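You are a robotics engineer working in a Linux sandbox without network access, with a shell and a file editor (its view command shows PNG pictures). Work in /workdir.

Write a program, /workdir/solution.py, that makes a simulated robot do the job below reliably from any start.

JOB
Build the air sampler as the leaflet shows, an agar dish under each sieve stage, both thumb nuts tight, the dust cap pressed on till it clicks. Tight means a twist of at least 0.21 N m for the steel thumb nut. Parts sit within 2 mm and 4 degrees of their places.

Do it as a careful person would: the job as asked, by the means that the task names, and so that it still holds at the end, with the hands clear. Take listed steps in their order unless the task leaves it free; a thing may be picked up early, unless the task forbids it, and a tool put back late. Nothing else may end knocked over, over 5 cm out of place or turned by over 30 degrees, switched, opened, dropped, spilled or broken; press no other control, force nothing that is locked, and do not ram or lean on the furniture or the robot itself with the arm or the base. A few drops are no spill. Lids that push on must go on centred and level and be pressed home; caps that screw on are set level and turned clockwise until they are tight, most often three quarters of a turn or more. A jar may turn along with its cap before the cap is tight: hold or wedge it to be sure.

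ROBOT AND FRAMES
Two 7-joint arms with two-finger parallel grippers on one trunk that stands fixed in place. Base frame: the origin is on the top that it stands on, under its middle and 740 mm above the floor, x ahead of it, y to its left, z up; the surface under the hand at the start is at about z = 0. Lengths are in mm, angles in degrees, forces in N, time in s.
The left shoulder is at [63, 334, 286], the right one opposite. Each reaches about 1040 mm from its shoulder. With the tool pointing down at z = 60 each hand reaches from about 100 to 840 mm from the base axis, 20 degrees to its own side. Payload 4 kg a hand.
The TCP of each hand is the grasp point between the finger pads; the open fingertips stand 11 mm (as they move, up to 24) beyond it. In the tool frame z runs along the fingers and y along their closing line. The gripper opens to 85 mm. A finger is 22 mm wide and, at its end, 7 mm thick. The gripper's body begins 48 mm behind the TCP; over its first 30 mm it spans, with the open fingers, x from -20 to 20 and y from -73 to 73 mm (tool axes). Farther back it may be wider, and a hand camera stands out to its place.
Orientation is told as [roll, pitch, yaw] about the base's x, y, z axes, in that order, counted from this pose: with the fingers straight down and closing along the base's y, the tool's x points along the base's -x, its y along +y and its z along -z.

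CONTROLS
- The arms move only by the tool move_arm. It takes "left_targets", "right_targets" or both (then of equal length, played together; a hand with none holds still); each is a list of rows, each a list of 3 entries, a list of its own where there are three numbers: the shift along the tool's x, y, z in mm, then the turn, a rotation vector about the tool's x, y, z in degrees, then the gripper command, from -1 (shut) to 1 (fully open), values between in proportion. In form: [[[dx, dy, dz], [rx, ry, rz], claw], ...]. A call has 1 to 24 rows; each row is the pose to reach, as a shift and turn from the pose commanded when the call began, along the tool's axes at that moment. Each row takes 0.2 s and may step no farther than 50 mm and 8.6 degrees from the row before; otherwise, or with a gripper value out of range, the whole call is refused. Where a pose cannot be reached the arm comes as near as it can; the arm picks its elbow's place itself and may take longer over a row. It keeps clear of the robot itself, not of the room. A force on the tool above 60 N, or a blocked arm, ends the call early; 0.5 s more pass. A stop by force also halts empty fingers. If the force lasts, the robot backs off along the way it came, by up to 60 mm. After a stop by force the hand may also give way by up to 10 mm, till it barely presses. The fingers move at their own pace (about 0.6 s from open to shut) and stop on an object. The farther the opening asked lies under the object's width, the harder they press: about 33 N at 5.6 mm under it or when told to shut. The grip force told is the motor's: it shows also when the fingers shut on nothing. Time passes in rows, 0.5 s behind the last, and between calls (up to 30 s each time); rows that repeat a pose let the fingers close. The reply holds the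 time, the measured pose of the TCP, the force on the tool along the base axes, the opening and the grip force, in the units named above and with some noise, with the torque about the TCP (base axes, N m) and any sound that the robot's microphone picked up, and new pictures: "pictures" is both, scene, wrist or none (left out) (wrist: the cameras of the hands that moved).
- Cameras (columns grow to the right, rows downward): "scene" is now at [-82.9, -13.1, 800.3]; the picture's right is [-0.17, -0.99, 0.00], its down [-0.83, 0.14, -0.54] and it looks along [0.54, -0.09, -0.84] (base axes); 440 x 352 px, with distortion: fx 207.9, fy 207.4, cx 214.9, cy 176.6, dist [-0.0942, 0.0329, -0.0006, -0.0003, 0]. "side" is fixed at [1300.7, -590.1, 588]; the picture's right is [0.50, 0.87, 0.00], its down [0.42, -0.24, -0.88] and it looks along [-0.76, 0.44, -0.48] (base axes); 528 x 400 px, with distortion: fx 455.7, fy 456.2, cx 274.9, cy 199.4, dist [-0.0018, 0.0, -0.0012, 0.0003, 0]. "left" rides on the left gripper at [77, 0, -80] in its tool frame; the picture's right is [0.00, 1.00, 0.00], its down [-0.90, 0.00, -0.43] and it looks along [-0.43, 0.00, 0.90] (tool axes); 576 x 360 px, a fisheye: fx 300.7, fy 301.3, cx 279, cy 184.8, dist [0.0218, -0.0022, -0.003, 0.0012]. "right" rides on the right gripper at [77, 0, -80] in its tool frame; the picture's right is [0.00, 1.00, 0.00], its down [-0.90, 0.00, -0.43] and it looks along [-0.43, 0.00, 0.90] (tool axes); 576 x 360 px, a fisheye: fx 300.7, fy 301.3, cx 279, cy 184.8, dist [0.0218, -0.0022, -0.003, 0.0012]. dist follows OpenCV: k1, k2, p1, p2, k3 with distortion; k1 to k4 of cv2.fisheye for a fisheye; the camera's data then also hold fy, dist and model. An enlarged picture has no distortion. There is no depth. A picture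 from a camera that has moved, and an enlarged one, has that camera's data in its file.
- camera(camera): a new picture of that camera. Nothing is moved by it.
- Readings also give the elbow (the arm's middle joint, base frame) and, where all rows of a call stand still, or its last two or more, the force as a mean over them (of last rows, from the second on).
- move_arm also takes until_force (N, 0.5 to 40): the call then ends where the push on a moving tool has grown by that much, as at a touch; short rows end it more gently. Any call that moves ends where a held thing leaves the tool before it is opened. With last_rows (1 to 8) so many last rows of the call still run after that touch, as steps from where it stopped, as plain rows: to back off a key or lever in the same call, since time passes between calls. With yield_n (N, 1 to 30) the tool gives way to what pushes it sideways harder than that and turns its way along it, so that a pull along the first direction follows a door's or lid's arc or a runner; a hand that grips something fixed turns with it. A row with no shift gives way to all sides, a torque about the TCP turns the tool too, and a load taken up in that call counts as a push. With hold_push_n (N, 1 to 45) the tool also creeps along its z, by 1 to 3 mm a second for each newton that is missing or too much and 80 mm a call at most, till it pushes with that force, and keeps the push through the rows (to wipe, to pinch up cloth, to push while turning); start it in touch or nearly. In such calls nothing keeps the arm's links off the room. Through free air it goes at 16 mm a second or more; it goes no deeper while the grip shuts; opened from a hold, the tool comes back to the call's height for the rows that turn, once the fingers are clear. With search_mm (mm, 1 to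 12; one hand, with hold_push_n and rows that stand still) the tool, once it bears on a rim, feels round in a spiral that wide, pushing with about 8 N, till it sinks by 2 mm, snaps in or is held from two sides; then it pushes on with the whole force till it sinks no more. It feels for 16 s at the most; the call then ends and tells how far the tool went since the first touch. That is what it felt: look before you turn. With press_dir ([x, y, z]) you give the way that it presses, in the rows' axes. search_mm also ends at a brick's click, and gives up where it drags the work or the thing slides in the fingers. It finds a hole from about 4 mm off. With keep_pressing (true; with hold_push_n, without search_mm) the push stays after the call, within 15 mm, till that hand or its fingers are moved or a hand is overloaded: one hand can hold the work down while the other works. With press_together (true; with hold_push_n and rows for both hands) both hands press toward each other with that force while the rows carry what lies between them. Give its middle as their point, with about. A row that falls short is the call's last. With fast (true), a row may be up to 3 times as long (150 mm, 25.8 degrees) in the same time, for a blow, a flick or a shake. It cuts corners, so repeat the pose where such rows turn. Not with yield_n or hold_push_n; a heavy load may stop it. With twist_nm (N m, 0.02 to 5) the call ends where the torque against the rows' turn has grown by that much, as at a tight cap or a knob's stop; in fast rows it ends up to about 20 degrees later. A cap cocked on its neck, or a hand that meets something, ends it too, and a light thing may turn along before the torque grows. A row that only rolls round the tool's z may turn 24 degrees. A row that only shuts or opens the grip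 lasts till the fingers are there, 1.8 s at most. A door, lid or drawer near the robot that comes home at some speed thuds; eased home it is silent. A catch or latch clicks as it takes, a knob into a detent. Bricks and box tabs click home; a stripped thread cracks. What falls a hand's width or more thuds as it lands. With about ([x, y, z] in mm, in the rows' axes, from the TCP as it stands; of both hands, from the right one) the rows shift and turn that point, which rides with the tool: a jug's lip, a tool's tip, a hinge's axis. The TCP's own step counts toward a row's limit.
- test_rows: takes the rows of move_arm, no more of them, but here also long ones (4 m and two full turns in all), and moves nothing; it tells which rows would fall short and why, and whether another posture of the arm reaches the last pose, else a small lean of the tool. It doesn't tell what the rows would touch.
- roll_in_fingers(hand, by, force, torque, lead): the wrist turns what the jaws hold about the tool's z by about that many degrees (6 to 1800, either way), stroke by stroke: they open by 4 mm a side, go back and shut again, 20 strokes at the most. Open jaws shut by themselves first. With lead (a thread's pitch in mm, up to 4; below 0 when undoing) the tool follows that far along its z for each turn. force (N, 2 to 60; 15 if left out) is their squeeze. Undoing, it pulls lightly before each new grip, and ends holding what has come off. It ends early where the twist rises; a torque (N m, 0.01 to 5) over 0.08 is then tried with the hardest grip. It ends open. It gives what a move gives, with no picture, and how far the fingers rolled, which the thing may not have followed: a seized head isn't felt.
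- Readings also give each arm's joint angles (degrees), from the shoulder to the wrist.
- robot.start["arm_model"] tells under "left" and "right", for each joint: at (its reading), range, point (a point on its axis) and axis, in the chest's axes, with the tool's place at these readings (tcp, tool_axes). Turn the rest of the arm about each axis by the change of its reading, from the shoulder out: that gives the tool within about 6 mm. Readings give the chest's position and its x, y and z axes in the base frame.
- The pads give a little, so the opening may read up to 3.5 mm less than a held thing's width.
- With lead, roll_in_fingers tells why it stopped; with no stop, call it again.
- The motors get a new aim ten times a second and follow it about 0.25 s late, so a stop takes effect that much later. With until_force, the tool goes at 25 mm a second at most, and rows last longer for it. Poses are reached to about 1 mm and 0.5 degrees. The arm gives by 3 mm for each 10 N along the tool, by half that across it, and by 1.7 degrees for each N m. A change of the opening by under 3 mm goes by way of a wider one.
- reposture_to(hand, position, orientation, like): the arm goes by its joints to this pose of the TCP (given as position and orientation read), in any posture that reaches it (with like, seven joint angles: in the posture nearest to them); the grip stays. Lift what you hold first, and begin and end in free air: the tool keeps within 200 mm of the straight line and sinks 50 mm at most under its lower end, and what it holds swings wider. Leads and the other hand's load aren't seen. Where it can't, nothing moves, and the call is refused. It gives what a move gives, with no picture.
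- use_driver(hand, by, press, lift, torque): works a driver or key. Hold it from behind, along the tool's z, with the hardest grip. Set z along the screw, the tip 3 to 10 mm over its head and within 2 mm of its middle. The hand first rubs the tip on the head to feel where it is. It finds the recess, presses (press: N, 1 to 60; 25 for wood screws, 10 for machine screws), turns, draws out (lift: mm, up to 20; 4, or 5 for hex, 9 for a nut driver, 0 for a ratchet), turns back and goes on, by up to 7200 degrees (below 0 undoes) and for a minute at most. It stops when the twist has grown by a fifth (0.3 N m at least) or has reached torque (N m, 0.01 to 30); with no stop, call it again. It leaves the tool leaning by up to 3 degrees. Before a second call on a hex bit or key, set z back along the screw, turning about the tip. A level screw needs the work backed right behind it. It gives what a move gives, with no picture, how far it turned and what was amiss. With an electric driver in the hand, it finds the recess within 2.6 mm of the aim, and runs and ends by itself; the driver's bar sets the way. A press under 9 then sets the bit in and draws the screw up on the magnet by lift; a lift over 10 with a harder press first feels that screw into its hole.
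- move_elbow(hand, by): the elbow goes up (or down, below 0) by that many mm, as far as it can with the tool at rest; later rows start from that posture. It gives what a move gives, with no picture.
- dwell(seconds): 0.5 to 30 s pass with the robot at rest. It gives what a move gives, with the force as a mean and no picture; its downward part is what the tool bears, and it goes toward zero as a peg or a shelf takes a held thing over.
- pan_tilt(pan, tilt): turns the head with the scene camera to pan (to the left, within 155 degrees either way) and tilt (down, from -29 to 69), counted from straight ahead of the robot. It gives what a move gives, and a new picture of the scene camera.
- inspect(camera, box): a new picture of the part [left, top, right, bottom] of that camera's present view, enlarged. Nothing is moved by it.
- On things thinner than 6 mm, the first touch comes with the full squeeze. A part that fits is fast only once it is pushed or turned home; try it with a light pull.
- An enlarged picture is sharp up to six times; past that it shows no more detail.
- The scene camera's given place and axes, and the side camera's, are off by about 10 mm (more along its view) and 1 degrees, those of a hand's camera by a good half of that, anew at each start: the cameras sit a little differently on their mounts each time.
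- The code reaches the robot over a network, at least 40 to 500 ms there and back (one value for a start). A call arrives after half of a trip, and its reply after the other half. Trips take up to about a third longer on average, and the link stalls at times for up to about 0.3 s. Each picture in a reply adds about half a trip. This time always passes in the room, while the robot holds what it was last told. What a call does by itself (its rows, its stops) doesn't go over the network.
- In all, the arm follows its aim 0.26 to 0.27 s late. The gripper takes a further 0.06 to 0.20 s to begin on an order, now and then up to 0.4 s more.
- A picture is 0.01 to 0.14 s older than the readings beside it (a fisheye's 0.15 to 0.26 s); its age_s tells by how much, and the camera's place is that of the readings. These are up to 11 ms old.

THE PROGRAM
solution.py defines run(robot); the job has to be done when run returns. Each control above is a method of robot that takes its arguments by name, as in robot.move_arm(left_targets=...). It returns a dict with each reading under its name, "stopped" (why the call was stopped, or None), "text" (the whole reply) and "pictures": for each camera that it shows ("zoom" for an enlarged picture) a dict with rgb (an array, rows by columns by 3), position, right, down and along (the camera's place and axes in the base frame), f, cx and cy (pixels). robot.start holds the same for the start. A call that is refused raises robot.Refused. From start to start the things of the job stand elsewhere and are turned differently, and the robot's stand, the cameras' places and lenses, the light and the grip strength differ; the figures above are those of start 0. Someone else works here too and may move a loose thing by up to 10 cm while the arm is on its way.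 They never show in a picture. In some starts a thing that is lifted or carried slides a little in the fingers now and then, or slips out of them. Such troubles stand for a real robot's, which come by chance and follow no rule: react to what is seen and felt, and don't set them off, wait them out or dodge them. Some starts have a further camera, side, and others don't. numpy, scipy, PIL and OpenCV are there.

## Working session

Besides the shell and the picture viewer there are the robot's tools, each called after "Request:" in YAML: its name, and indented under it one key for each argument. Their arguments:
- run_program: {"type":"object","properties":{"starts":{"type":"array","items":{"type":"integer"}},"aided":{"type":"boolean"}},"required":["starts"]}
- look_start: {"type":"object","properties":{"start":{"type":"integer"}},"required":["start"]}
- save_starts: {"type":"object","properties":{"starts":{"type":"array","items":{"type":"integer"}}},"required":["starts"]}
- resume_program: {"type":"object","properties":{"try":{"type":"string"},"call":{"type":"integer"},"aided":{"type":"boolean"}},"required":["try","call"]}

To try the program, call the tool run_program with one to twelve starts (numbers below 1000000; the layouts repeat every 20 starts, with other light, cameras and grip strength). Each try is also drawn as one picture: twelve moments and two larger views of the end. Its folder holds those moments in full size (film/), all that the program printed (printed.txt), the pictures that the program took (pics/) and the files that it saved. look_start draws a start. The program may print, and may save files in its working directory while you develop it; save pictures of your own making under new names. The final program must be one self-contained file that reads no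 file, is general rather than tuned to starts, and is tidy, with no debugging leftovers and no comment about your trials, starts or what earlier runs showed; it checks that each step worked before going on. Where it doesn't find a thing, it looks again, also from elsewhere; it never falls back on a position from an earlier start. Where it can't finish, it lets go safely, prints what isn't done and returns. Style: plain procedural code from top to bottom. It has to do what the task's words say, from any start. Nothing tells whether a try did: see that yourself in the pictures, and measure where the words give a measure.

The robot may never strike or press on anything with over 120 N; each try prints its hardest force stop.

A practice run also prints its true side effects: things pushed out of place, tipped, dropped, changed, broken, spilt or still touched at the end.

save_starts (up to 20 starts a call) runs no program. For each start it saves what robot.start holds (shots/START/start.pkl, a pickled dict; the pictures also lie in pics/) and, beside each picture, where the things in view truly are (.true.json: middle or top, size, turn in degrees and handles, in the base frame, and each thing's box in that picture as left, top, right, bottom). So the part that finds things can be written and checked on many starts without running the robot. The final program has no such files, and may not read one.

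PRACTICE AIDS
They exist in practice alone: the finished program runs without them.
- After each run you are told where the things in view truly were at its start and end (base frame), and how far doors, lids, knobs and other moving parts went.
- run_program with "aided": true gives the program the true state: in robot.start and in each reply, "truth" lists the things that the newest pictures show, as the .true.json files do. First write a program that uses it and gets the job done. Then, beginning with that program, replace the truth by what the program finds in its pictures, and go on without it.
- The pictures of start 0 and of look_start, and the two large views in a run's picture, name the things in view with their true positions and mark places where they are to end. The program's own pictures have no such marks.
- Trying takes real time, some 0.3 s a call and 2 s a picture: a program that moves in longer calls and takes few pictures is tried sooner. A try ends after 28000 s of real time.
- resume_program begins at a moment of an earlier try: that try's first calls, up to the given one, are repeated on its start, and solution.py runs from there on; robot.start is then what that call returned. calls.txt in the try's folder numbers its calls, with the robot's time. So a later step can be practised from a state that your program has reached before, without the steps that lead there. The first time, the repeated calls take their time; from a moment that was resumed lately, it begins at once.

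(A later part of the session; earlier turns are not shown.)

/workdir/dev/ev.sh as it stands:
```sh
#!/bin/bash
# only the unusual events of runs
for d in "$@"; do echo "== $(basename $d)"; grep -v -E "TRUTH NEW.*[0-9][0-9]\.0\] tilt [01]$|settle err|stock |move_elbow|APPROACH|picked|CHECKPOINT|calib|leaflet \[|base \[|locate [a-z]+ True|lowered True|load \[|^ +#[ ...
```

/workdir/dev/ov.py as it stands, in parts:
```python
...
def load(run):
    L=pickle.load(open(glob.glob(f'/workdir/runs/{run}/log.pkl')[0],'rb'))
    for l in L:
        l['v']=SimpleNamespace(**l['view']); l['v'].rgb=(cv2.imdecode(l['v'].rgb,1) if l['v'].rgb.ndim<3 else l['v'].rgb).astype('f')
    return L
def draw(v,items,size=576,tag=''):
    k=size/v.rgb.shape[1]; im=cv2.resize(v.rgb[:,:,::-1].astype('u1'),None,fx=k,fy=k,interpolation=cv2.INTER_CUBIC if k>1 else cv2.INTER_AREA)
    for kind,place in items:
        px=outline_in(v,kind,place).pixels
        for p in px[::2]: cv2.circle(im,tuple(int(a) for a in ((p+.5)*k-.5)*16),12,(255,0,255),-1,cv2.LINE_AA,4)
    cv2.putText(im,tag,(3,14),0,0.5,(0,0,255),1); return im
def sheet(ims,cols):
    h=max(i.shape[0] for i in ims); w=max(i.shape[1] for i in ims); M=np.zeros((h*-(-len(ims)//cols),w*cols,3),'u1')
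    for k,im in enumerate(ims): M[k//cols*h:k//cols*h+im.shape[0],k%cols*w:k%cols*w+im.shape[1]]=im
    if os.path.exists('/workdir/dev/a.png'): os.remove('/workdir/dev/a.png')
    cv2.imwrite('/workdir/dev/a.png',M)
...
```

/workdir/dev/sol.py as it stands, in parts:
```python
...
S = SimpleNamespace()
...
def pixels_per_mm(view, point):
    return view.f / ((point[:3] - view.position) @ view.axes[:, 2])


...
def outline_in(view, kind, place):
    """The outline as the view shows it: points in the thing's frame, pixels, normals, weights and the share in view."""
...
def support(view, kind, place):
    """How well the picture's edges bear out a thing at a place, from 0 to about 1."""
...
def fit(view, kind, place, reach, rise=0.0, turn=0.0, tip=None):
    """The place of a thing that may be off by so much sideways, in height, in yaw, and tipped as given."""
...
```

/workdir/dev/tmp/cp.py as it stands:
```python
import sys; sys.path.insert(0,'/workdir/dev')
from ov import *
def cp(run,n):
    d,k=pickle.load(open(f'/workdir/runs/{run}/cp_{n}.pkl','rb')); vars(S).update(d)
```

Request:
run_program:
  starts: [100,101,102,103,104,105,106,107,108,109,110,111]
  aided: true

```text
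start 100: the program ran to its end; ended at 1337 s after 563 calls; force stops 0; side effects: none; picture: runs/031_start100/film.png
truly, at the start (base frame, mm): agar dish middle [376.0, -269.0, 7.0], turned 4.0 degrees; blue sieve stage middle [382.0, -169.0, 13.0], turned 137.0 degrees; agar dish middle [818.0, -157.0, 7.0], turned -12.0 degrees; green sieve stage middle [285.0, -156.0, 13.0], turned 27.0 degrees; agar dish middle [704.0, -190.0, 7.0], turned -173.0 degrees; yellow sieve stage middle [236.0, -319.0, 13.0], turned 104.0 degrees; agar dish middle [933.0, -51.0, 7.0], turned -35.0 degrees; orange sieve stage middle [117.0, -169.0, 13.0], turned -142.0 degrees; agar dish middle [728.0, -389.0, 7.0], turned -9.0 degrees; red sieve stage middle [552.0, -79.0, 13.0], turned -76.0 degrees; inlet cone middle [542.0, -282.0, 28.0], turned -34.0 degrees; black yoke middle [811.0, 42.0, 5.0], turned -85.0 degrees; steel thumb nut middle [714.0, -127.0, 8.0], turned -48.0 degrees; steel thumb nut middle [848.0, -316.0, 8.0], turned -48.0 degrees; white dust cap middle [736.0, -277.0, 8.0], turned -37.0 degrees; sampler leaflet middle [405.0, 120.0, 133.0], turned 13.0 degrees
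truly, at the end (base frame, mm): agar dish middle [550.0, -185.0, 58.0], turned 34.0 degrees; blue sieve stage middle [550.0, -186.0, 43.0], turned 137.0 degrees; agar dish middle [550.0, -185.0, 79.0], turned 14.0 degrees; green sieve stage middle [550.0, -185.0, 64.0], turned 27.0 degrees; agar dish middle [550.0, -185.0, 37.0], turned -173.0 degrees; yellow sieve stage middle [550.0, -185.0, 85.0], turned 130.0 degrees; agar dish middle [550.0, -185.0, 121.0], turned -168.0 degrees; orange sieve stage middle [550.0, -185.0, 106.0], turned 174.0 degrees; agar dish middle [551.0, -185.0, 100.0], turned 53.0 degrees; red sieve stage middle [550.0, -185.0, 127.0], turned -127.0 degrees; inlet cone middle [550.0, -185.0, 163.0], turned 66.0 degrees; black yoke middle [550.0, -185.0, 171.0], turned -180.0 degrees; steel thumb nut middle [615.0, -185.0, 183.0], turned 22.0 degrees; steel thumb nut middle [485.0, -185.0, 183.0], turned 54.0 degrees; white dust cap middle [550.0, -185.0, 187.0], turned 3.0 degrees; sampler leaflet middle [405.0, 120.0, 133.0], turned 13.0 degrees
 up [ 0.1 -0.1] sup 0.51 true- [-0.85  0.93  0.1   0.  ]
#551 t1316 settle err [ 0.1  -0.37 -0.41  0.02 -0.2 ]
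   #552 t1320.5 move_arm {'until_force': 17.0} stop:  p [551.2, -184.7, 206.3] F [-2.2, -1.6, 15.3] T [-0.02, 0.19, 0.0] w 22.7 {'heard': 'snap'}
#555 t1324 pressed True True off [ 0.27 -0.14  0.39]
#558 t1326 locate cap True [ 550.83 -185.69  179.     40.  ] sup 0.68 true- [-0.83  0.69  0.    0.  ]
#558 t1326 CHECKPOINT cap
#558 t1326 CHECKPOINT RECOVER
#563 t1337 END
cpu 193 rss 365

start 101: the program ran to its end; ended at 1720 s after 641 calls; force stops 0; side effects: none; picture: runs/031_start101/film.png
truly, at the start (base frame, mm): agar dish middle [363.0, 75.0, 7.0], turned -43.0 degrees; blue sieve stage middle [320.0, -4.0, 13.0], turned -147.0 degrees; agar dish middle [267.0, 181.0, 7.0], turned 97.0 degrees; green sieve stage middle [56.0, 211.0, 13.0], turned 31.0 degrees; agar dish middle [225.0, 380.0, 7.0], turned 91.0 degrees; yellow sieve stage middle [237.0, -330.0, 13.0], turned -53.0 degrees; agar dish middle [208.0, 479.0, 7.0], turned 54.0 degrees; orange sieve stage middle [343.0, -232.0, 13.0], turned -94.0 degrees; agar dish middle [365.0, 401.0, 7.0], turned 85.0 degrees; red sieve stage middle [157.0, -238.0, 13.0], turned -29.0 degrees; inlet cone middle [299.0, 373.0, 28.0], turned -180.0 degrees; black yoke middle [127.0, -89.0, 5.0], turned 152.0 degrees; steel thumb nut middle [106.0, 96.0, 8.0], turned 73.0 degrees; steel thumb nut middle [284.0, 79.0, 8.0], turned -21.0 degrees; white dust cap middle [139.0, 206.0, 8.0], turned -135.0 degrees
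truly, at the end (base frame, mm): agar dish middle [185.0, 50.0, 58.0], turned -43.0 degrees; blue sieve stage middle [185.0, 50.0, 43.0], turned -147.0 degrees; agar dish middle [185.0, 50.0, 37.0], turned 77.0 degrees; green sieve stage middle [185.0, 50.0, 64.0], turned 66.0 degrees; agar dish middle [185.0, 50.0, 79.0], turned 2.0 degrees; yellow sieve stage middle [184.0, 50.0, 85.0], turned -24.0 degrees; agar dish middle [184.0, 51.0, 121.0], turned 6.0 degrees; orange sieve stage middle [184.0, 50.0, 106.0], turned -64.0 degrees; agar dish middle [184.0, 51.0, 100.0], turned 24.0 degrees; red sieve stage middle [184.0, 50.0, 127.0], turned -80.0 degrees; inlet cone middle [184.0, 50.0, 163.0], turned 159.0 degrees; black yoke middle [185.0, 49.0, 171.0], turned -89.0 degrees; steel thumb nut middle [185.0, 115.0, 183.0], turned 47.0 degrees; steel thumb nut middle [185.0, -15.0, 183.0], turned 108.0 degrees; white dust cap middle [184.0, 50.0, 187.0], turned -74.0 degrees
5 settle err [ 0.03  0.74  0.3  -0.02 -0.2 ]
   #636 t1709.8 move_arm {'until_force': 17.0} stop: stopped in row 21 (right hand): the force on the tool changed by as much as p [184.3, 50.3, 205.5] F [-1.0, 0.0, 0.8] T [-0.03, -0.05, -0.05] w 24.3 {'heard': 'snap'}
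#636 t1710 pressed True True off [ 0.65 -0.12  0.1 ]
#639 t1713 locate cap True [183.84  49.88 179.    50.1 ] sup 0.73 true- [0.16 0.12 0.   0.  ]
#639 t1713 CHECKPOINT cap
#639 t1713 CHECKPOINT RECOVER
#641 t1720 END
cpu 232 rss 409

start 102: the program ran to its end; ended at 1515 s after 575 calls; force stops 0; side effects: none; picture: runs/031_start102/film.png
truly, at the start (base frame, mm): agar dish middle [578.0, -356.0, 7.0], turned -169.0 degrees; blue sieve stage middle [297.0, -212.0, 13.0], turned -157.0 degrees; agar dish middle [991.0, -328.0, 7.0], turned 67.0 degrees; green sieve stage middle [450.0, -315.0, 13.0], turned 81.0 degrees; agar dish middle [524.0, -275.0, 7.0], turned 162.0 degrees; yellow sieve stage middle [176.0, -348.0, 13.0], turned 31.0 degrees; agar dish middle [663.0, -90.0, 7.0], turned -171.0 degrees; orange sieve stage middle [175.0, -112.0, 13.0], turned -167.0 degrees; agar dish middle [845.0, -359.0, 7.0], turned 159.0 degrees; red sieve stage middle [521.0, -108.0, 13.0], turned -118.0 degrees; inlet cone middle [696.0, -193.0, 28.0], turned -114.0 degrees; black yoke middle [866.0, 6.0, 5.0], turned -177.0 degrees; steel thumb nut middle [790.0, -255.0, 8.0], turned -59.0 degrees; steel thumb nut middle [648.0, -354.0, 8.0], turned 134.0 degrees; white dust cap middle [699.0, -358.0, 8.0], turned 24.0 degrees; sampler leaflet middle [521.0, 155.0, 133.0], turned -14.0 degrees
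truly, at the end (base frame, mm): agar dish middle [550.0, -185.0, 79.0], turned -129.0 degrees; blue sieve stage middle [550.0, -185.0, 43.0], turned -148.0 degrees; agar dish middle [549.0, -185.0, 121.0], turned -163.0 degrees; green sieve stage middle [549.0, -185.0, 64.0], turned 121.0 degrees; agar dish middle [550.0, -185.0, 37.0], turned -59.0 degrees; yellow sieve stage middle [549.0, -185.0, 85.0], turned 78.0 degrees; agar dish middle [550.0, -185.0, 58.0], turned -161.0 degrees; orange sieve stage middle [549.0, -185.0, 106.0], turned 75.0 degrees; agar dish middle [549.0, -186.0, 100.0], turned -160.0 degrees; red sieve stage middle [550.0, -185.0, 127.0], turned -172.0 degrees; inlet cone middle [550.0, -185.0, 163.0], turned -104.0 degrees; black yoke middle [551.0, -185.0, 171.0], turned -180.0 degrees; steel thumb nut middle [485.0, -185.0, 183.0], turned 7.0 degrees; steel thumb nut middle [615.0, -185.0, 183.0], turned -130.0 degrees; white dust cap middle [550.0, -185.0, 187.0], turned 64.0 degrees; sampler leaflet middle [521.0, 155.0, 133.0], turned -14.0 degrees
6 ] up [0.1 0.1] sup 0.52 true- [-1.01 -0.1  -0.6   1.  ]
#563 t1491 settle err [ 0.    0.65 -0.1  -0.08 -0.1 ]
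   #564 t1496.2 move_arm {'until_force': 17.0} stop:  p [552.0, -183.5, 205.7] F [-2.8, 0.4, 14.8] T [-0.05, 0.06, 0.0] w 23.4 {'heard': 'snap'}
#567 t1500 pressed True True off [ 0.57 -0.36  0.4 ]
#570 t1503 locate cap True [ 550.59 -185.22  179.     40.3 ] sup 0.68 true- [-0.59  0.22  0.    0.  ]
#570 t1503 CHECKPOINT cap
#570 t1503 CHECKPOINT RECOVER
#575 t1515 END
cpu 173 rss 364

start 103: the program ran to its end; ended at 1504 s after 630 calls; force stops 0; side effects: none; picture: runs/031_start103/film.png
truly, at the start (base frame, mm): agar dish middle [824.0, -187.0, 7.0], turned 24.0 degrees; blue sieve stage middle [201.0, -340.0, 13.0], turned 53.0 degrees; agar dish middle [677.0, -180.0, 7.0], turned 120.0 degrees; green sieve stage middle [162.0, -215.0, 13.0], turned 43.0 degrees; agar dish middle [744.0, -277.0, 7.0], turned -95.0 degrees; yellow sieve stage middle [307.0, -148.0, 13.0], turned -114.0 degrees; agar dish middle [493.0, -372.0, 7.0], turned 116.0 degrees; orange sieve stage middle [581.0, -336.0, 13.0], turned 141.0 degrees; agar dish middle [899.0, -216.0, 7.0], turned -63.0 degrees; red sieve stage middle [260.0, -19.0, 13.0], turned -56.0 degrees; inlet cone middle [418.0, -29.0, 28.0], turned -98.0 degrees; black yoke middle [885.0, -323.0, 5.0], turned -177.0 degrees; steel thumb nut middle [690.0, -323.0, 8.0], turned -36.0 degrees; steel thumb nut middle [438.0, -117.0, 8.0], turned 171.0 degrees; white dust cap middle [660.0, -55.0, 8.0], turned 77.0 degrees; sampler leaflet middle [471.0, 168.0, 133.0], turned 11.0 degrees
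truly, at the end (base frame, mm): agar dish middle [451.0, -185.0, 100.0], turned 51.0 degrees; blue sieve stage middle [450.0, -185.0, 43.0], turned 99.0 degrees; agar dish middle [450.0, -185.0, 58.0], turned 154.0 degrees; green sieve stage middle [449.0, -185.0, 64.0], turned 31.0 degrees; agar dish middle [450.0, -186.0, 79.0], turned -54.0 degrees; yellow sieve stage middle [450.0, -185.0, 85.0], turned 142.0 degrees; agar dish middle [451.0, -185.0, 37.0], turned 166.0 degrees; orange sieve stage middle [450.0, -185.0, 106.0], turned -168.0 degrees; agar dish middle [450.0, -185.0, 121.0], turned -34.0 degrees; red sieve stage middle [449.0, -186.0, 127.0], turned -56.0 degrees; inlet cone middle [449.0, -186.0, 163.0], turned -97.0 degrees; black yoke middle [450.0, -186.0, 171.0], turned 180.0 degrees; steel thumb nut middle [515.0, -185.0, 183.0], turned 53.0 degrees; steel thumb nut middle [385.0, -185.0, 183.0], turned -176.0 degrees; white dust cap middle [449.0, -186.0, 187.0], turned 98.0 degrees; sampler leaflet middle [471.0, 168.0, 133.0], turned 11.0 degrees
e err [ 0.15 -0.17 -0.2   0.07 -0.2 ]
   #622 t1490.7 move_arm {'until_force': 17.0} stop: stopped in row 21 (right hand): the force on the tool changed by as much as p [450.0, -185.2, 206.4] F [-0.6, -0.2, 1.1] T [-0.06, 0.01, -0.01] w 23.9 {'heard': 'snap'}
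#622 t1491 pressed True True off [0.46 0.36 0.1 ]
#625 t1493 locate cap True [ 449.81 -184.98  179.     40.2 ] sup 0.71 true- [-0.81 -1.02  0.    0.  ]
#625 t1493 CHECKPOINT cap
#625 t1493 CHECKPOINT RECOVER
#630 t1504 END
cpu 223 rss 412

start 104: the program ran to its end; ended at 1889 s after 883 calls; force stops 0; side effects: none; picture: runs/031_start104/film.png
truly, at the start (base frame, mm): agar dish middle [419.0, -261.0, 7.0], turned -68.0 degrees; blue sieve stage middle [258.0, -186.0, 13.0], turned -102.0 degrees; agar dish middle [738.0, -103.0, 7.0], turned 138.0 degrees; green sieve stage middle [130.0, -177.0, 13.0], turned -76.0 degrees; agar dish middle [869.0, -300.0, 7.0], turned -40.0 degrees; yellow sieve stage middle [365.0, -168.0, 13.0], turned 162.0 degrees; agar dish middle [428.0, -360.0, 7.0], turned -71.0 degrees; orange sieve stage middle [338.0, -310.0, 13.0], turned 148.0 degrees; agar dish middle [836.0, -146.0, 7.0], turned 148.0 degrees; red sieve stage middle [175.0, -89.0, 13.0], turned -103.0 degrees; inlet cone middle [905.0, -142.0, 28.0], turned -87.0 degrees; black yoke middle [711.0, -266.0, 5.0], turned -97.0 degrees; steel thumb nut middle [595.0, -350.0, 8.0], turned 9.0 degrees; steel thumb nut middle [792.0, -33.0, 8.0], turned 151.0 degrees; white dust cap middle [694.0, 88.0, 8.0], turned -172.0 degrees; sampler leaflet middle [403.0, 157.0, 133.0], turned 12.0 degrees
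truly, at the end (base frame, mm): agar dish middle [549.0, -185.0, 37.0], turned -28.0 degrees; blue sieve stage middle [551.0, -185.0, 43.0], turned 160.0 degrees; agar dish middle [550.0, -185.0, 58.0], turned 159.0 degrees; green sieve stage middle [551.0, -185.0, 64.0], turned -104.0 degrees; agar dish middle [551.0, -185.0, 121.0], turned 2.0 degrees; yellow sieve stage middle [550.0, -185.0, 85.0], turned 172.0 degrees; agar dish middle [550.0, -185.0, 79.0], turned -30.0 degrees; orange sieve stage middle [550.0, -185.0, 106.0], turned -172.0 degrees; agar dish middle [551.0, -184.0, 100.0], turned 179.0 degrees; red sieve stage middle [550.0, -185.0, 127.0], turned -123.0 degrees; inlet cone middle [550.0, -184.0, 163.0], turned -58.0 degrees; black yoke middle [549.0, -184.0, 171.0], turned 180.0 degrees; steel thumb nut middle [615.0, -185.0, 183.0], turned 100.0 degrees; steel thumb nut middle [485.0, -185.0, 183.0], turned -134.0 degrees; white dust cap middle [550.0, -184.0, 187.0], turned -142.0 degrees; sampler leaflet middle [403.0, 157.0, 133.0], turned 12.0 degrees
 up [-0.2  0.2] sup 0.5 true- [ 0.14 -0.6  -0.51  0.  ]
#871 t1864 settle err [-0.25  0.08 -0.29 -0.04  0.1 ]
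   #872 t1869.4 move_arm {'until_force': 17.0} stop:  p [550.3, -183.8, 206.1] F [-4.6, -1.1, 15.0] T [-0.04, 0.11, -0.02] w 23.1 {'heard': 'snap'}
#875 t1873 pressed True True off [-0.01  1.14  0.21]
#878 t1876 locate cap True [ 549.48 -182.85  179.     40.4 ] sup 0.7 true- [ 0.52 -1.15  0.    0.  ]
#878 t1876 CHECKPOINT cap
#878 t1876 CHECKPOINT RECOVER
#883 t1889 END
cpu 179 rss 363

start 105: the program ran to its end; ended at 1448 s after 574 calls; force stops 0; side effects: none; picture: runs/031_start105/film.png
truly, at the start (base frame, mm): agar dish middle [533.0, -283.0, 7.0], turned 10.0 degrees; blue sieve stage middle [90.0, -93.0, 13.0], turned -136.0 degrees; agar dish middle [280.0, -260.0, 7.0], turned -165.0 degrees; green sieve stage middle [203.0, -158.0, 13.0], turned -150.0 degrees; agar dish middle [404.0, -99.0, 7.0], turned 119.0 degrees; yellow sieve stage middle [-83.0, -121.0, 13.0], turned -2.0 degrees; agar dish middle [435.0, -258.0, 7.0], turned -103.0 degrees; orange sieve stage middle [150.0, -259.0, 13.0], turned 120.0 degrees; agar dish middle [607.0, -261.0, 7.0], turned 112.0 degrees; red sieve stage middle [195.0, -50.0, 13.0], turned -40.0 degrees; inlet cone middle [483.0, -24.0, 28.0], turned 156.0 degrees; black yoke middle [335.0, -20.0, 5.0], turned 13.0 degrees; steel thumb nut middle [400.0, -359.0, 8.0], turned -160.0 degrees; steel thumb nut middle [470.0, -168.0, 8.0], turned 158.0 degrees; white dust cap middle [682.0, -309.0, 8.0], turned -6.0 degrees; sampler leaflet middle [319.0, 138.0, 133.0], turned 3.0 degrees
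truly, at the end (base frame, mm): agar dish middle [350.0, -186.0, 100.0], turned 41.0 degrees; blue sieve stage middle [350.0, -185.0, 43.0], turned -62.0 degrees; agar dish middle [351.0, -185.0, 58.0], turned -61.0 degrees; green sieve stage middle [350.0, -185.0, 64.0], turned 62.0 degrees; agar dish middle [350.0, -186.0, 37.0], turned 69.0 degrees; yellow sieve stage middle [351.0, -185.0, 85.0], turned 10.0 degrees; agar dish middle [351.0, -185.0, 79.0], turned 17.0 degrees; orange sieve stage middle [350.0, -185.0, 106.0], turned 80.0 degrees; agar dish middle [350.0, -185.0, 121.0], turned 142.0 degrees; red sieve stage middle [350.0, -185.0, 127.0], turned -50.0 degrees; inlet cone middle [350.0, -185.0, 163.0], turned 156.0 degrees; black yoke middle [349.0, -185.0, 171.0], turned 0.0 degrees; steel thumb nut middle [285.0, -185.0, 183.0], turned -44.0 degrees; steel thumb nut middle [415.0, -185.0, 183.0], turned -100.0 degrees; white dust cap middle [350.0, -185.0, 187.0], turned 35.0 degrees; sampler leaflet middle [319.0, 138.0, 133.0], turned 3.0 degrees
ttle err [-0.06  0.31 -0.26 -0.19  0.2 ]
   #566 t1434.6 move_arm {'until_force': 17.0} stop: stopped in row 20 (right hand): the force on the tool changed by as much as p [350.4, -184.4, 206.5] F [-1.3, -0.1, 1.0] T [-0.02, 0.08, 0.0] w 23.2 {'heard': 'snap'}
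#566 t1435 pressed True True off [ 0.51  0.31 -0.27]
#569 t1437 locate cap True [ 349.85 -185.44  179.     39.9 ] sup 0.69 true- [0.15 0.44 0.   0.  ]
#569 t1437 CHECKPOINT cap
#569 t1437 CHECKPOINT RECOVER
#574 t1448 END
cpu 191 rss 364

start 106: the program ran to its end; ended at 1457 s after 576 calls; force stops 0; side effects: none; picture: runs/031_start106/film.png
truly, at the start (base frame, mm): agar dish middle [836.0, -242.0, 7.0], turned 124.0 degrees; blue sieve stage middle [418.0, -282.0, 13.0], turned -85.0 degrees; agar dish middle [651.0, -235.0, 7.0], turned -101.0 degrees; green sieve stage middle [419.0, -41.0, 13.0], turned 110.0 degrees; agar dish middle [495.0, -340.0, 7.0], turned 108.0 degrees; yellow sieve stage middle [143.0, -174.0, 13.0], turned -75.0 degrees; agar dish middle [414.0, -381.0, 7.0], turned 1.0 degrees; orange sieve stage middle [300.0, -360.0, 13.0], turned -80.0 degrees; agar dish middle [812.0, -84.0, 7.0], turned -108.0 degrees; red sieve stage middle [302.0, -165.0, 13.0], turned -71.0 degrees; inlet cone middle [594.0, -26.0, 28.0], turned -112.0 degrees; black yoke middle [722.0, -5.0, 5.0], turned -116.0 degrees; steel thumb nut middle [713.0, -365.0, 8.0], turned -132.0 degrees; steel thumb nut middle [554.0, -274.0, 8.0], turned -57.0 degrees; white dust cap middle [556.0, -106.0, 8.0], turned -99.0 degrees; sampler leaflet middle [422.0, 206.0, 133.0], turned -15.0 degrees
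truly, at the end (base frame, mm): agar dish middle [449.0, -186.0, 121.0], turned 152.0 degrees; blue sieve stage middle [450.0, -186.0, 43.0], turned 55.0 degrees; agar dish middle [449.0, -185.0, 79.0], turned -71.0 degrees; green sieve stage middle [450.0, -186.0, 64.0], turned 110.0 degrees; agar dish middle [450.0, -185.0, 37.0], turned 148.0 degrees; yellow sieve stage middle [450.0, -186.0, 85.0], turned -99.0 degrees; agar dish middle [450.0, -185.0, 58.0], turned 52.0 degrees; orange sieve stage middle [450.0, -186.0, 106.0], turned 74.0 degrees; agar dish middle [450.0, -185.0, 100.0], turned -88.0 degrees; red sieve stage middle [449.0, -186.0, 127.0], turned -28.0 degrees; inlet cone middle [449.0, -186.0, 163.0], turned -102.0 degrees; black yoke middle [449.0, -185.0, 171.0], turned 180.0 degrees; steel thumb nut middle [385.0, -185.0, 183.0], turned -29.0 degrees; steel thumb nut middle [515.0, -185.0, 183.0], turned 81.0 degrees; white dust cap middle [449.0, -186.0, 187.0], turned -101.0 degrees; sampler leaflet middle [422.0, 206.0, 133.0], turned -15.0 degrees
tle err [-0.26  0.29  2.   -0.27  0.  ]
   #568 t1442.2 move_arm {'until_force': 17.0} stop: stopped in row 21 (right hand): the force on the tool changed by as much as p [450.2, -184.9, 206.7] F [0.7, 0.4, 1.0] T [-0.01, 0.01, -0.03] w 23.5 {'heard': 'snap'}
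#568 t1442 pressed True True off [0.97 0.35 0.49]
#571 t1445 locate cap True [ 449.25 -187.15  179.     40.1 ] sup 0.69 true- [-0.25  1.15  0.    0.  ]
#571 t1445 CHECKPOINT cap
#571 t1445 CHECKPOINT RECOVER
#576 t1457 END
cpu 180 rss 364

start 107: the program ran to its end; ended at 1264 s after 432 calls; force stops 0; side effects: none; picture: runs/031_start107/film.png
truly, at the start (base frame, mm): agar dish middle [384.0, -64.0, 7.0], turned 138.0 degrees; blue sieve stage middle [247.0, -342.0, 13.0], turned -104.0 degrees; agar dish middle [316.0, -39.0, 7.0], turned -110.0 degrees; green sieve stage middle [355.0, -294.0, 13.0], turned -34.0 degrees; agar dish middle [267.0, 249.0, 7.0], turned 67.0 degrees; yellow sieve stage middle [258.0, -114.0, 13.0], turned 105.0 degrees; agar dish middle [260.0, 142.0, 7.0], turned 151.0 degrees; orange sieve stage middle [84.0, -136.0, 13.0], turned -3.0 degrees; agar dish middle [144.0, 518.0, 7.0], turned -166.0 degrees; red sieve stage middle [158.0, -232.0, 13.0], turned -5.0 degrees; inlet cone middle [365.0, 414.0, 28.0], turned -163.0 degrees; black yoke middle [59.0, 151.0, 5.0], turned -142.0 degrees; steel thumb nut middle [280.0, 438.0, 8.0], turned 153.0 degrees; steel thumb nut middle [172.0, 266.0, 8.0], turned 128.0 degrees; white dust cap middle [367.0, 149.0, 8.0], turned -128.0 degrees
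truly, at the end (base frame, mm): agar dish middle [185.0, 50.0, 100.0], turned 149.0 degrees; blue sieve stage middle [185.0, 50.0, 43.0], turned -43.0 degrees; agar dish middle [186.0, 50.0, 58.0], turned -79.0 degrees; green sieve stage middle [185.0, 50.0, 64.0], turned 7.0 degrees; agar dish middle [185.0, 51.0, 79.0], turned 47.0 degrees; yellow sieve stage middle [185.0, 50.0, 85.0], turned 106.0 degrees; agar dish middle [186.0, 50.0, 37.0], turned -180.0 degrees; orange sieve stage middle [186.0, 49.0, 106.0], turned 16.0 degrees; agar dish middle [186.0, 49.0, 121.0], turned -48.0 degrees; red sieve stage middle [186.0, 50.0, 127.0], turned -56.0 degrees; inlet cone middle [185.0, 50.0, 163.0], turned 126.0 degrees; black yoke middle [59.0, 151.0, 5.0], turned -142.0 degrees; steel thumb nut middle [280.0, 438.0, 8.0], turned 153.0 degrees; steel thumb nut middle [172.0, 266.0, 8.0], turned 128.0 degrees; white dust cap middle [367.0, 149.0, 8.0], turned -128.0 degrees
 t1238 locate yoke False [ 60.22 152.21   0.    37.71] sup 0.49 true- [-1.22 -1.21  0.    0.29]
the yoke is not where it was
Not done (too many setbacks): fit the yoke, fit the nut, fit the nut, tighten nut 1, tighten nut 2, tighten nut 1, fit the cap, press the cap till it clicks
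#426 t1238 CHECKPOINT RECOVER
#430 t1247 FALLEN yoke guess [ 60. 152.   0.] yoke found [ 60.32 152.49   0.    37.72   0.     0.  ] score 0.59 margin 0.14 true- [-1.32 -1.49  0.    0.28]
#432 t1264 END
cpu 280 rss 409

start 108: the program ran to its end; ended at 1375 s after 532 calls; force stops 0; side effects: none; picture: runs/031_start108/film.png
truly, at the start (base frame, mm): agar dish middle [625.0, -85.0, 7.0], turned -72.0 degrees; blue sieve stage middle [231.0, -371.0, 13.0], turned -178.0 degrees; agar dish middle [422.0, -378.0, 7.0], turned 177.0 degrees; green sieve stage middle [299.0, -170.0, 13.0], turned 180.0 degrees; agar dish middle [598.0, -230.0, 7.0], turned -149.0 degrees; yellow sieve stage middle [229.0, -256.0, 13.0], turned 147.0 degrees; agar dish middle [437.0, -288.0, 7.0], turned -169.0 degrees; orange sieve stage middle [352.0, -365.0, 13.0], turned -172.0 degrees; agar dish middle [788.0, -341.0, 7.0], turned -23.0 degrees; red sieve stage middle [203.0, -106.0, 13.0], turned 53.0 degrees; inlet cone middle [571.0, -315.0, 28.0], turned 12.0 degrees; black yoke middle [434.0, -39.0, 5.0], turned -147.0 degrees; steel thumb nut middle [776.0, -277.0, 8.0], turned 74.0 degrees; steel thumb nut middle [889.0, -110.0, 8.0], turned -27.0 degrees; white dust cap middle [687.0, -4.0, 8.0], turned 85.0 degrees; sampler leaflet middle [444.0, 200.0, 133.0], turned -8.0 degrees
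truly, at the end (base frame, mm): agar dish middle [450.0, -184.0, 100.0], turned -53.0 degrees; blue sieve stage middle [450.0, -185.0, 43.0], turned -132.0 degrees; agar dish middle [450.0, -185.0, 79.0], turned -132.0 degrees; green sieve stage middle [450.0, -185.0, 64.0], turned 40.0 degrees; agar dish middle [451.0, -185.0, 58.0], turned -138.0 degrees; yellow sieve stage middle [450.0, -185.0, 85.0], turned 173.0 degrees; agar dish middle [451.0, -185.0, 37.0], turned 161.0 degrees; orange sieve stage middle [450.0, -185.0, 106.0], turned -123.0 degrees; agar dish middle [451.0, -184.0, 121.0], turned 53.0 degrees; red sieve stage middle [450.0, -185.0, 127.0], turned 33.0 degrees; inlet cone middle [450.0, -184.0, 163.0], turned 52.0 degrees; black yoke middle [450.0, -185.0, 171.0], turned -180.0 degrees; steel thumb nut middle [515.0, -185.0, 183.0], turned 170.0 degrees; steel thumb nut middle [385.0, -185.0, 183.0], turned 69.0 degrees; white dust cap middle [450.0, -184.0, 187.0], turned 96.0 degrees; sampler leaflet middle [444.0, 200.0, 133.0], turned -8.0 degrees
.12 27.  ] up [0.2 0.2] sup 0.59 true- [0.79 1.01 0.3  0.  ]
#520 t1351 settle err [-0.24 -0.05 -0.1  -0.07 -0.1 ]
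   #521 t1356.0 move_arm {'until_force': 17.0} stop:  p [450.6, -184.6, 205.5] F [-1.7, -1.3, 16.0] T [-0.06, 0.14, 0.0] w 24.0 {'heard': 'snap'}
#524 t1360 pressed True True off [ 0.37  0.01 -0.4 ]
#527 t1363 locate cap True [ 449.27 -184.88  179.     40.1 ] sup 0.72 true- [0.73 0.88 0.   0.  ]
#527 t1363 CHECKPOINT cap
#527 t1363 CHECKPOINT RECOVER
#532 t1375 END
cpu 159 rss 364

start 109: the program ran to its end; ended at 1746 s after 661 calls; force stops 0; side effects: none; picture: runs/031_start109/film.png
truly, at the start (base frame, mm): agar dish middle [665.0, -161.0, 7.0], turned 98.0 degrees; blue sieve stage middle [88.0, -197.0, 13.0], turned -100.0 degrees; agar dish middle [915.0, -323.0, 7.0], turned -160.0 degrees; green sieve stage middle [386.0, -186.0, 13.0], turned 43.0 degrees; agar dish middle [620.0, -290.0, 7.0], turned -54.0 degrees; yellow sieve stage middle [238.0, -131.0, 13.0], turned 101.0 degrees; agar dish middle [506.0, -330.0, 7.0], turned 171.0 degrees; orange sieve stage middle [642.0, -87.0, 13.0], turned -161.0 degrees; agar dish middle [504.0, -44.0, 7.0], turned 129.0 degrees; red sieve stage middle [224.0, -246.0, 13.0], turned -162.0 degrees; inlet cone middle [416.0, -300.0, 28.0], turned 147.0 degrees; black yoke middle [910.0, -197.0, 5.0], turned -173.0 degrees; steel thumb nut middle [501.0, -254.0, 8.0], turned -82.0 degrees; steel thumb nut middle [771.0, -355.0, 8.0], turned 79.0 degrees; white dust cap middle [735.0, -43.0, 8.0], turned 178.0 degrees; sampler leaflet middle [634.0, 154.0, 133.0], turned 0.0 degrees
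truly, at the end (base frame, mm): agar dish middle [550.0, -185.0, 100.0], turned 163.0 degrees; blue sieve stage middle [550.0, -186.0, 43.0], turned 163.0 degrees; agar dish middle [549.0, -185.0, 121.0], turned -124.0 degrees; green sieve stage middle [550.0, -186.0, 64.0], turned 42.0 degrees; agar dish middle [550.0, -185.0, 37.0], turned 47.0 degrees; yellow sieve stage middle [550.0, -185.0, 85.0], turned 95.0 degrees; agar dish middle [549.0, -186.0, 79.0], turned -100.0 degrees; orange sieve stage middle [549.0, -185.0, 106.0], turned -171.0 degrees; agar dish middle [550.0, -186.0, 58.0], turned 147.0 degrees; red sieve stage middle [550.0, -185.0, 127.0], turned -155.0 degrees; inlet cone middle [550.0, -185.0, 163.0], turned -173.0 degrees; black yoke middle [549.0, -185.0, 171.0], turned 0.0 degrees; steel thumb nut middle [615.0, -185.0, 183.0], turned 104.0 degrees; steel thumb nut middle [485.0, -185.0, 183.0], turned 178.0 degrees; white dust cap middle [550.0, -185.0, 187.0], turned -166.0 degrees
3 ] up [-0.2  0.1] sup 0.52 true- [ 0.03 -1.15  0.1   0.  ]
#650 t1724 settle err [ 0.04 -0.32 -0.1  -0.04  0.1 ]
   #651 t1728.6 move_arm {'until_force': 17.0} stop:  p [549.4, -184.9, 206.4] F [-2.2, -1.1, 15.2] T [-0.05, 0.11, 0.02] w 23.8 {'heard': 'snap'}
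#653 t1731 pressed True True off [0.88 0.81 0.1 ]
#656 t1734 locate cap True [ 549.09 -184.06  179.     40.  ] sup 0.7 true- [ 0.91 -0.94  0.    0.  ]
#656 t1734 CHECKPOINT cap
#656 t1734 CHECKPOINT RECOVER
#661 t1746 END
cpu 246 rss 444

start 110: the program ran to its end; ended at 1466 s after 533 calls; force stops 0; side effects: none; picture: runs/031_start110/film.png
truly, at the start (base frame, mm): agar dish middle [851.0, -303.0, 7.0], turned 121.0 degrees; blue sieve stage middle [244.0, -364.0, 13.0], turned -166.0 degrees; agar dish middle [470.0, -81.0, 7.0], turned 160.0 degrees; green sieve stage middle [435.0, 20.0, 13.0], turned 122.0 degrees; agar dish middle [594.0, -275.0, 7.0], turned -8.0 degrees; yellow sieve stage middle [125.0, -210.0, 13.0], turned 92.0 degrees; agar dish middle [841.0, -85.0, 7.0], turned -34.0 degrees; orange sieve stage middle [287.0, -259.0, 13.0], turned -104.0 degrees; agar dish middle [705.0, -288.0, 7.0], turned 113.0 degrees; red sieve stage middle [466.0, -335.0, 13.0], turned 83.0 degrees; inlet cone middle [335.0, -365.0, 28.0], turned 97.0 degrees; black yoke middle [700.0, -55.0, 5.0], turned -61.0 degrees; steel thumb nut middle [679.0, -371.0, 8.0], turned -41.0 degrees; steel thumb nut middle [537.0, 42.0, 8.0], turned 30.0 degrees; white dust cap middle [572.0, -144.0, 8.0], turned -124.0 degrees; sampler leaflet middle [465.0, 202.0, 133.0], turned 3.0 degrees
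truly, at the end (base frame, mm): agar dish middle [451.0, -185.0, 121.0], turned 162.0 degrees; blue sieve stage middle [451.0, -185.0, 43.0], turned 28.0 degrees; agar dish middle [451.0, -185.0, 37.0], turned 140.0 degrees; green sieve stage middle [451.0, -185.0, 64.0], turned 113.0 degrees; agar dish middle [450.0, -185.0, 58.0], turned 22.0 degrees; yellow sieve stage middle [451.0, -185.0, 85.0], turned 74.0 degrees; agar dish middle [450.0, -185.0, 100.0], turned -15.0 degrees; orange sieve stage middle [451.0, -185.0, 106.0], turned 37.0 degrees; agar dish middle [451.0, -185.0, 79.0], turned 153.0 degrees; red sieve stage middle [450.0, -185.0, 127.0], turned 119.0 degrees; inlet cone middle [450.0, -185.0, 163.0], turned 148.0 degrees; black yoke middle [450.0, -185.0, 171.0], turned 0.0 degrees; steel thumb nut middle [385.0, -185.0, 183.0], turned 62.0 degrees; steel thumb nut middle [515.0, -185.0, 183.0], turned -174.0 degrees; white dust cap middle [450.0, -185.0, 187.0], turned -84.0 degrees; sampler leaflet middle [465.0, 202.0, 133.0], turned 3.0 degrees
ttle err [-0.37  0.25 -0.7  -0.1   0.2 ]
   #525 t1449.3 move_arm {'until_force': 17.0} stop: stopped in row 21 (right hand): the force on the tool changed by as much as p [451.2, -183.7, 206.2] F [0.3, -0.1, 0.5] T [0.01, 0.0, -0.02] w 24.2 {'heard': 'snap'}
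#525 t1449 pressed True True off [0.3  0.81 0.3 ]
#528 t1453 locate cap True [ 451.22 -184.53  179.     39.9 ] sup 0.68 true- [-1.22 -0.47  0.    0.  ]
#528 t1453 CHECKPOINT cap
#528 t1453 CHECKPOINT RECOVER
#533 t1466 END
cpu 174 rss 364

start 111: the program ran to its end; ended at 1644 s after 726 calls; force stops 0; side effects: none; picture: runs/031_start111/film.png
truly, at the start (base frame, mm): agar dish middle [771.0, -352.0, 7.0], turned -47.0 degrees; blue sieve stage middle [401.0, -324.0, 13.0], turned 132.0 degrees; agar dish middle [507.0, -306.0, 7.0], turned -20.0 degrees; green sieve stage middle [229.0, -256.0, 13.0], turned -7.0 degrees; agar dish middle [670.0, -183.0, 7.0], turned 24.0 degrees; yellow sieve stage middle [314.0, -156.0, 13.0], turned -5.0 degrees; agar dish middle [585.0, -86.0, 7.0], turned 153.0 degrees; orange sieve stage middle [496.0, -73.0, 13.0], turned -83.0 degrees; agar dish middle [986.0, -217.0, 7.0], turned 131.0 degrees; red sieve stage middle [318.0, -336.0, 13.0], turned 97.0 degrees; inlet cone middle [709.0, -270.0, 28.0], turned 138.0 degrees; black yoke middle [831.0, -93.0, 5.0], turned 95.0 degrees; steel thumb nut middle [568.0, -16.0, 8.0], turned -9.0 degrees; steel thumb nut middle [640.0, -371.0, 8.0], turned -156.0 degrees; white dust cap middle [650.0, -123.0, 8.0], turned 31.0 degrees; sampler leaflet middle [422.0, 162.0, 133.0], turned -3.0 degrees
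truly, at the end (base frame, mm): agar dish middle [500.0, -185.0, 100.0], turned -7.0 degrees; blue sieve stage middle [500.0, -185.0, 43.0], turned 172.0 degrees; agar dish middle [500.0, -185.0, 37.0], turned 20.0 degrees; green sieve stage middle [500.0, -185.0, 64.0], turned 15.0 degrees; agar dish middle [500.0, -185.0, 79.0], turned 104.0 degrees; yellow sieve stage middle [500.0, -185.0, 85.0], turned 6.0 degrees; agar dish middle [500.0, -185.0, 58.0], turned 139.0 degrees; orange sieve stage middle [500.0, -185.0, 106.0], turned -113.0 degrees; agar dish middle [501.0, -185.0, 121.0], turned -107.0 degrees; red sieve stage middle [500.0, -185.0, 127.0], turned 138.0 degrees; inlet cone middle [500.0, -186.0, 163.0], turned 168.0 degrees; black yoke middle [501.0, -185.0, 171.0], turned -180.0 degrees; steel thumb nut middle [435.0, -185.0, 183.0], turned 16.0 degrees; steel thumb nut middle [565.0, -185.0, 183.0], turned -65.0 degrees; white dust cap middle [500.0, -186.0, 187.0], turned 50.0 degrees; sampler leaflet middle [422.0, 162.0, 133.0], turned -3.0 degrees
 ] up [-0.2  0. ] sup 0.53 true- [-1.05 -0.18  0.1   0.  ]
#714 t1620 settle err [ 0.12 -0.2   0.    0.07  0.2 ]
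   #715 t1625.1 move_arm {'until_force': 17.0} stop:  p [501.5, -185.1, 205.9] F [-3.0, -0.5, 14.9] T [-0.03, 0.09, 0.03] w 23.5 {'heard': 'snap'}
#718 t1629 pressed True True off [0.97 0.39 0.11]
#721 t1632 locate cap True [ 501.51 -185.54  179.     40.2 ] sup 0.68 true- [-1.51 -0.46  0.    0.  ]
#721 t1632 CHECKPOINT cap
#721 t1632 CHECKPOINT RECOVER
#726 t1644 END
cpu 181 rss 365
```

```bash
cd /workdir/dev; N=40 ./ev.sh ../runs/031_start107; grep -E "APPROACH yoke" ../runs/031_start107/printed.txt | head -3
```

```text
== 031_start107
#78 t291 UNFLIP right [199. -31. 420. 65. 0.] [62.4, 2.3, -2.7, 83.4, 0.3, 94.3, 0.0]
#111 t377 RELEASED stage [350.29 -175.39 0. -60.1] [351. -176. 64. -60. -0.]
the right hand fell short of its goal
#233 t686 RELEASED stage [324.91 -0.69 0. -51.4] [326. -1. 64. -51. -0.]
#271 t791 RELEASED dish [324.54 -0.19 0. -51.13] [324. -0. 70. -51. 16.]
#309 t891 RELEASED stage [325.13 0.17 0. -51.1] [325. 0. 62. -51. -0.]
#348 t1001 RELEASED cone [326.3 0.32 0. -50.9] [326. 0. 95. -51. 0.]
#370 t1056 locate yoke False [60.12 152.33 0. 37.73] sup 0.48 true- [-1.12 -1.33 0. 0.27]
the yoke is not where it was
#374 t1065 FALLEN yoke guess [60. 152. 0.] yoke found [60.18 152.46 0. 37.7 0. 0.] score 0.6 margin 0.15 true- [-1.18 -1.46 0. 0.3]
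#378 t1082 locate yoke False [60.43 152.35 0. 37.71] sup 0.47 true- [-1.43 -1.35 0. 0.29]
the yoke is not where it was
#382 t1091 FALLEN yoke guess [60. 152. 0.] yoke found [60.31 152.46 0. 37.72 0. 0.] score 0.59 margin 0.14 true- [-1.31 -1.46 0. 0.28]
#386 t1108 locate yoke False [60.13 152.48 0. 37.72] sup 0.43 true- [-1.13 -1.48 0. 0.28]
the yoke is not where it was
#390 t1117 FALLEN yoke guess [60. 152. 0.] yoke found [60.28 152.47 0. 37.72 0. 0.] score 0.59 margin 0.14 true- [-1.28 -1.47 0. 0.28]
#394 t1132 locate yoke False [60.12 152.35 0. 37.72] sup 0.48 true- [-1.12 -1.35 0. 0.28]
the yoke is not where it was
#398 t1141 FALLEN yoke guess [60. 152. 0.] yoke found [60.21 152.42 0. 37.72 0. 0.] score 0.6 margin 0.15 true- [-1.21 -1.42 0. 0.28]
#402 t1159 locate yoke False [60.13 152.23 0. 37.71] sup 0.43 true- [-1.13 -1.23 0. 0.29]
the yoke is not where it was
#406 t1168 FALLEN yoke guess [60. 152. 0.] yoke found [60.09 152.35 0. 37.72 0. 0.] score 0.61 margin 0.16 true- [-1.09 -1.35 0. 0.28]
#410 t1185 locate yoke False [60.33 152.33 0. 37.7] sup 0.46 true- [-1.33 -1.33 0. 0.3]
the yoke is not where it was
#414 t1194 FALLEN yoke guess [60. 152. 0.] yoke found [60.2 152.55 0. 37.74 0. 0.] score 0.59 margin 0.14 true- [-1.2 -1.55 0. 0.26]
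#418 t1212 locate yoke False [60.04 152.05 0. 37.71] sup 0.46 true- [-1.04 -1.05 0. 0.29]
the yoke is not where it was
#422 t1221 FALLEN yoke guess [60. 152. 0.] yoke found [60.17 152.54 0. 37.72 0. 0.] score 0.6 margin 0.15 true- [-1.17 -1.54 0. 0.28]
#426 t1238 locate yoke False [60.22 152.21 0. 37.71] sup 0.49 true- [-1.22 -1.21 0. 0.29]
the yoke is not where it was
Not done (too many setbacks): fit the yoke, fit the nut, fit the nut, tighten nut 1, tighten nut 2, tighten nut 1, fit the cap, press the cap till it clicks
#430 t1247 FALLEN yoke guess [60. 152. 0.] yoke found [60.32 152.49 0. 37.72 0. 0.] score 0.59 margin 0.14 true- [-1.32 -1.49 0. 0.28]
#432 t1264 END
cpu 280 rss 409 
#367 t1051 APPROACH yoke  right [ 61. 152.  25.  38.   0.] open 50 skew 0  merit 37.7
#375 t1076 APPROACH yoke  right [ 60. 152.  25.  38.   0.] open 50 skew 0  merit 37.2
#383 t1102 APPROACH yoke  right [ 60. 152.  25.  38.   0.] open 50 skew 0  merit 37.2
```

```bash
cd /workdir/dev; for r in 100 101 102 103 104 105 106 108 109 110 111; do echo "== $r"; grep -E "^[a-zA-Z]|TIGHTEN|TIP|CRAMPED" ../runs/031_start$r/printed.txt | grep -v "^cpu" | sed -E 's/ +/ /g; s/.*TIGHTEN ([0-9.]+).*/T\1/' | cut -c1-150 | tr '\n' ';' | fold -w 400; echo; done
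```

```text
== 100
the fingers closed to 8 mm on the yoke;the yoke needs another grasp;T0.37;T0.38;T0.44;
== 101
T0.37;T0.41;T0.34;
== 102
T0.37;T0.34;T0.36;
== 103
the orange has slipped out of the fingers;the nut has slipped out of the fingers;T0.36;T0.35;T0.33;T0.41;
== 104
the green needs another grasp;T0.29;T0.22;T0.29;T0.28;T0.27;T0.28;T0.25;T0.23;T0.23;T0.28;T0.26;T0.28;T0.3;T0.22;T0.29;
== 105
the yoke is not where it was;T0.48;T0.47;T0.46;
== 106
the red is not where it was;T0.36;T0.36;T0.37;
== 108
T0.34;T0.35;T0.34;
== 109
the dish is not where it was;the dish has slipped out of the fingers;#208 t561 TIP lying dish [ 1.76 -0. 36.23];#230 t628 TIP dish [ 6.04 0.08 29.14];T0.39;T0.44;T0.39;
== 110
T0.37;T0.41;T0.46;
== 111
the fingers closed to 8 mm on the yoke;the yoke needs another grasp;the nut has slipped out of the fingers;T0.31;T0.36;T0.25;T0.29;T0.28;T0.32;T0.3;T0.31;T0.3;T0.34;
```

```bash
cd /workdir/dev/tmp; cat > v6.py <<'E'
from cp import *
ims=[]
for run,lo,hi in (('031_start107',365,400),('031_start105',0,900)):
  for l in load(run):
    if l.get('kind')=='yoke' and 'ok' in l and lo<l['n']<hi:
        v=l['v']; S.mount[v.camera]=l['mount']
        p=fit(v,'yoke',l['place'],6,turn=4.0); print(run,l['n'],l['ok'],l['place'][:4],p[:4],round(support(v,'yoke',l['place']),2),round(support(v,'yoke',p),2),outline_in(v,'yoke',p).share, v.rgb.shape, pixels_per_mm(v,p))
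        if l['n'] in (370,386) or run.endswith('105'): ims+=[draw(v,[],480,str(l['n'])),draw(v,[('yoke',p)],480)]
sheet(ims[:8],4)
E
python3 v6.py
```

```text
031_start107 370 False [ 60.12 152.33   0.    37.73] [ 61.05 153.22   0.    37.71] 0.48 0.42 1.0 (576, 576, 3) 2.5934660239257057
031_start107 378 False [ 60.43 152.35   0.    37.71] [ 60.68 152.79   0.    37.7 ] 0.47 0.44 1.0 (576, 576, 3) 2.5842781006104683
031_start107 386 False [ 60.13 152.48   0.    37.72] [ 61.52 153.54   0.    37.66] 0.43 0.42 1.0 (576, 576, 3) 2.5992894338718804
031_start107 394 False [ 60.12 152.35   0.    37.72] [ 60.96 153.1    0.    37.68] 0.48 0.44 1.0 (576, 576, 3) 2.5826337834833755
031_start105 307 False [334.94 -20.33   0.    12.78] [330.92 -27.64   0.    14.28] 0.01 0.03 1.0 (576, 576, 3) 2.541041119478472
031_start105 319 True [324.92 -73.23   0.     8.25] [324.92 -73.23   0.     8.25] 0.74 0.73 1.0 (576, 576, 3) 2.58003026193689
031_start105 330 True [ 348.71 -185.94  165.5    -0.04] [ 348.72 -185.94  165.5    -0.04] 0.63 0.63 1.0 (576, 576, 3) 2.5950400066413235
```

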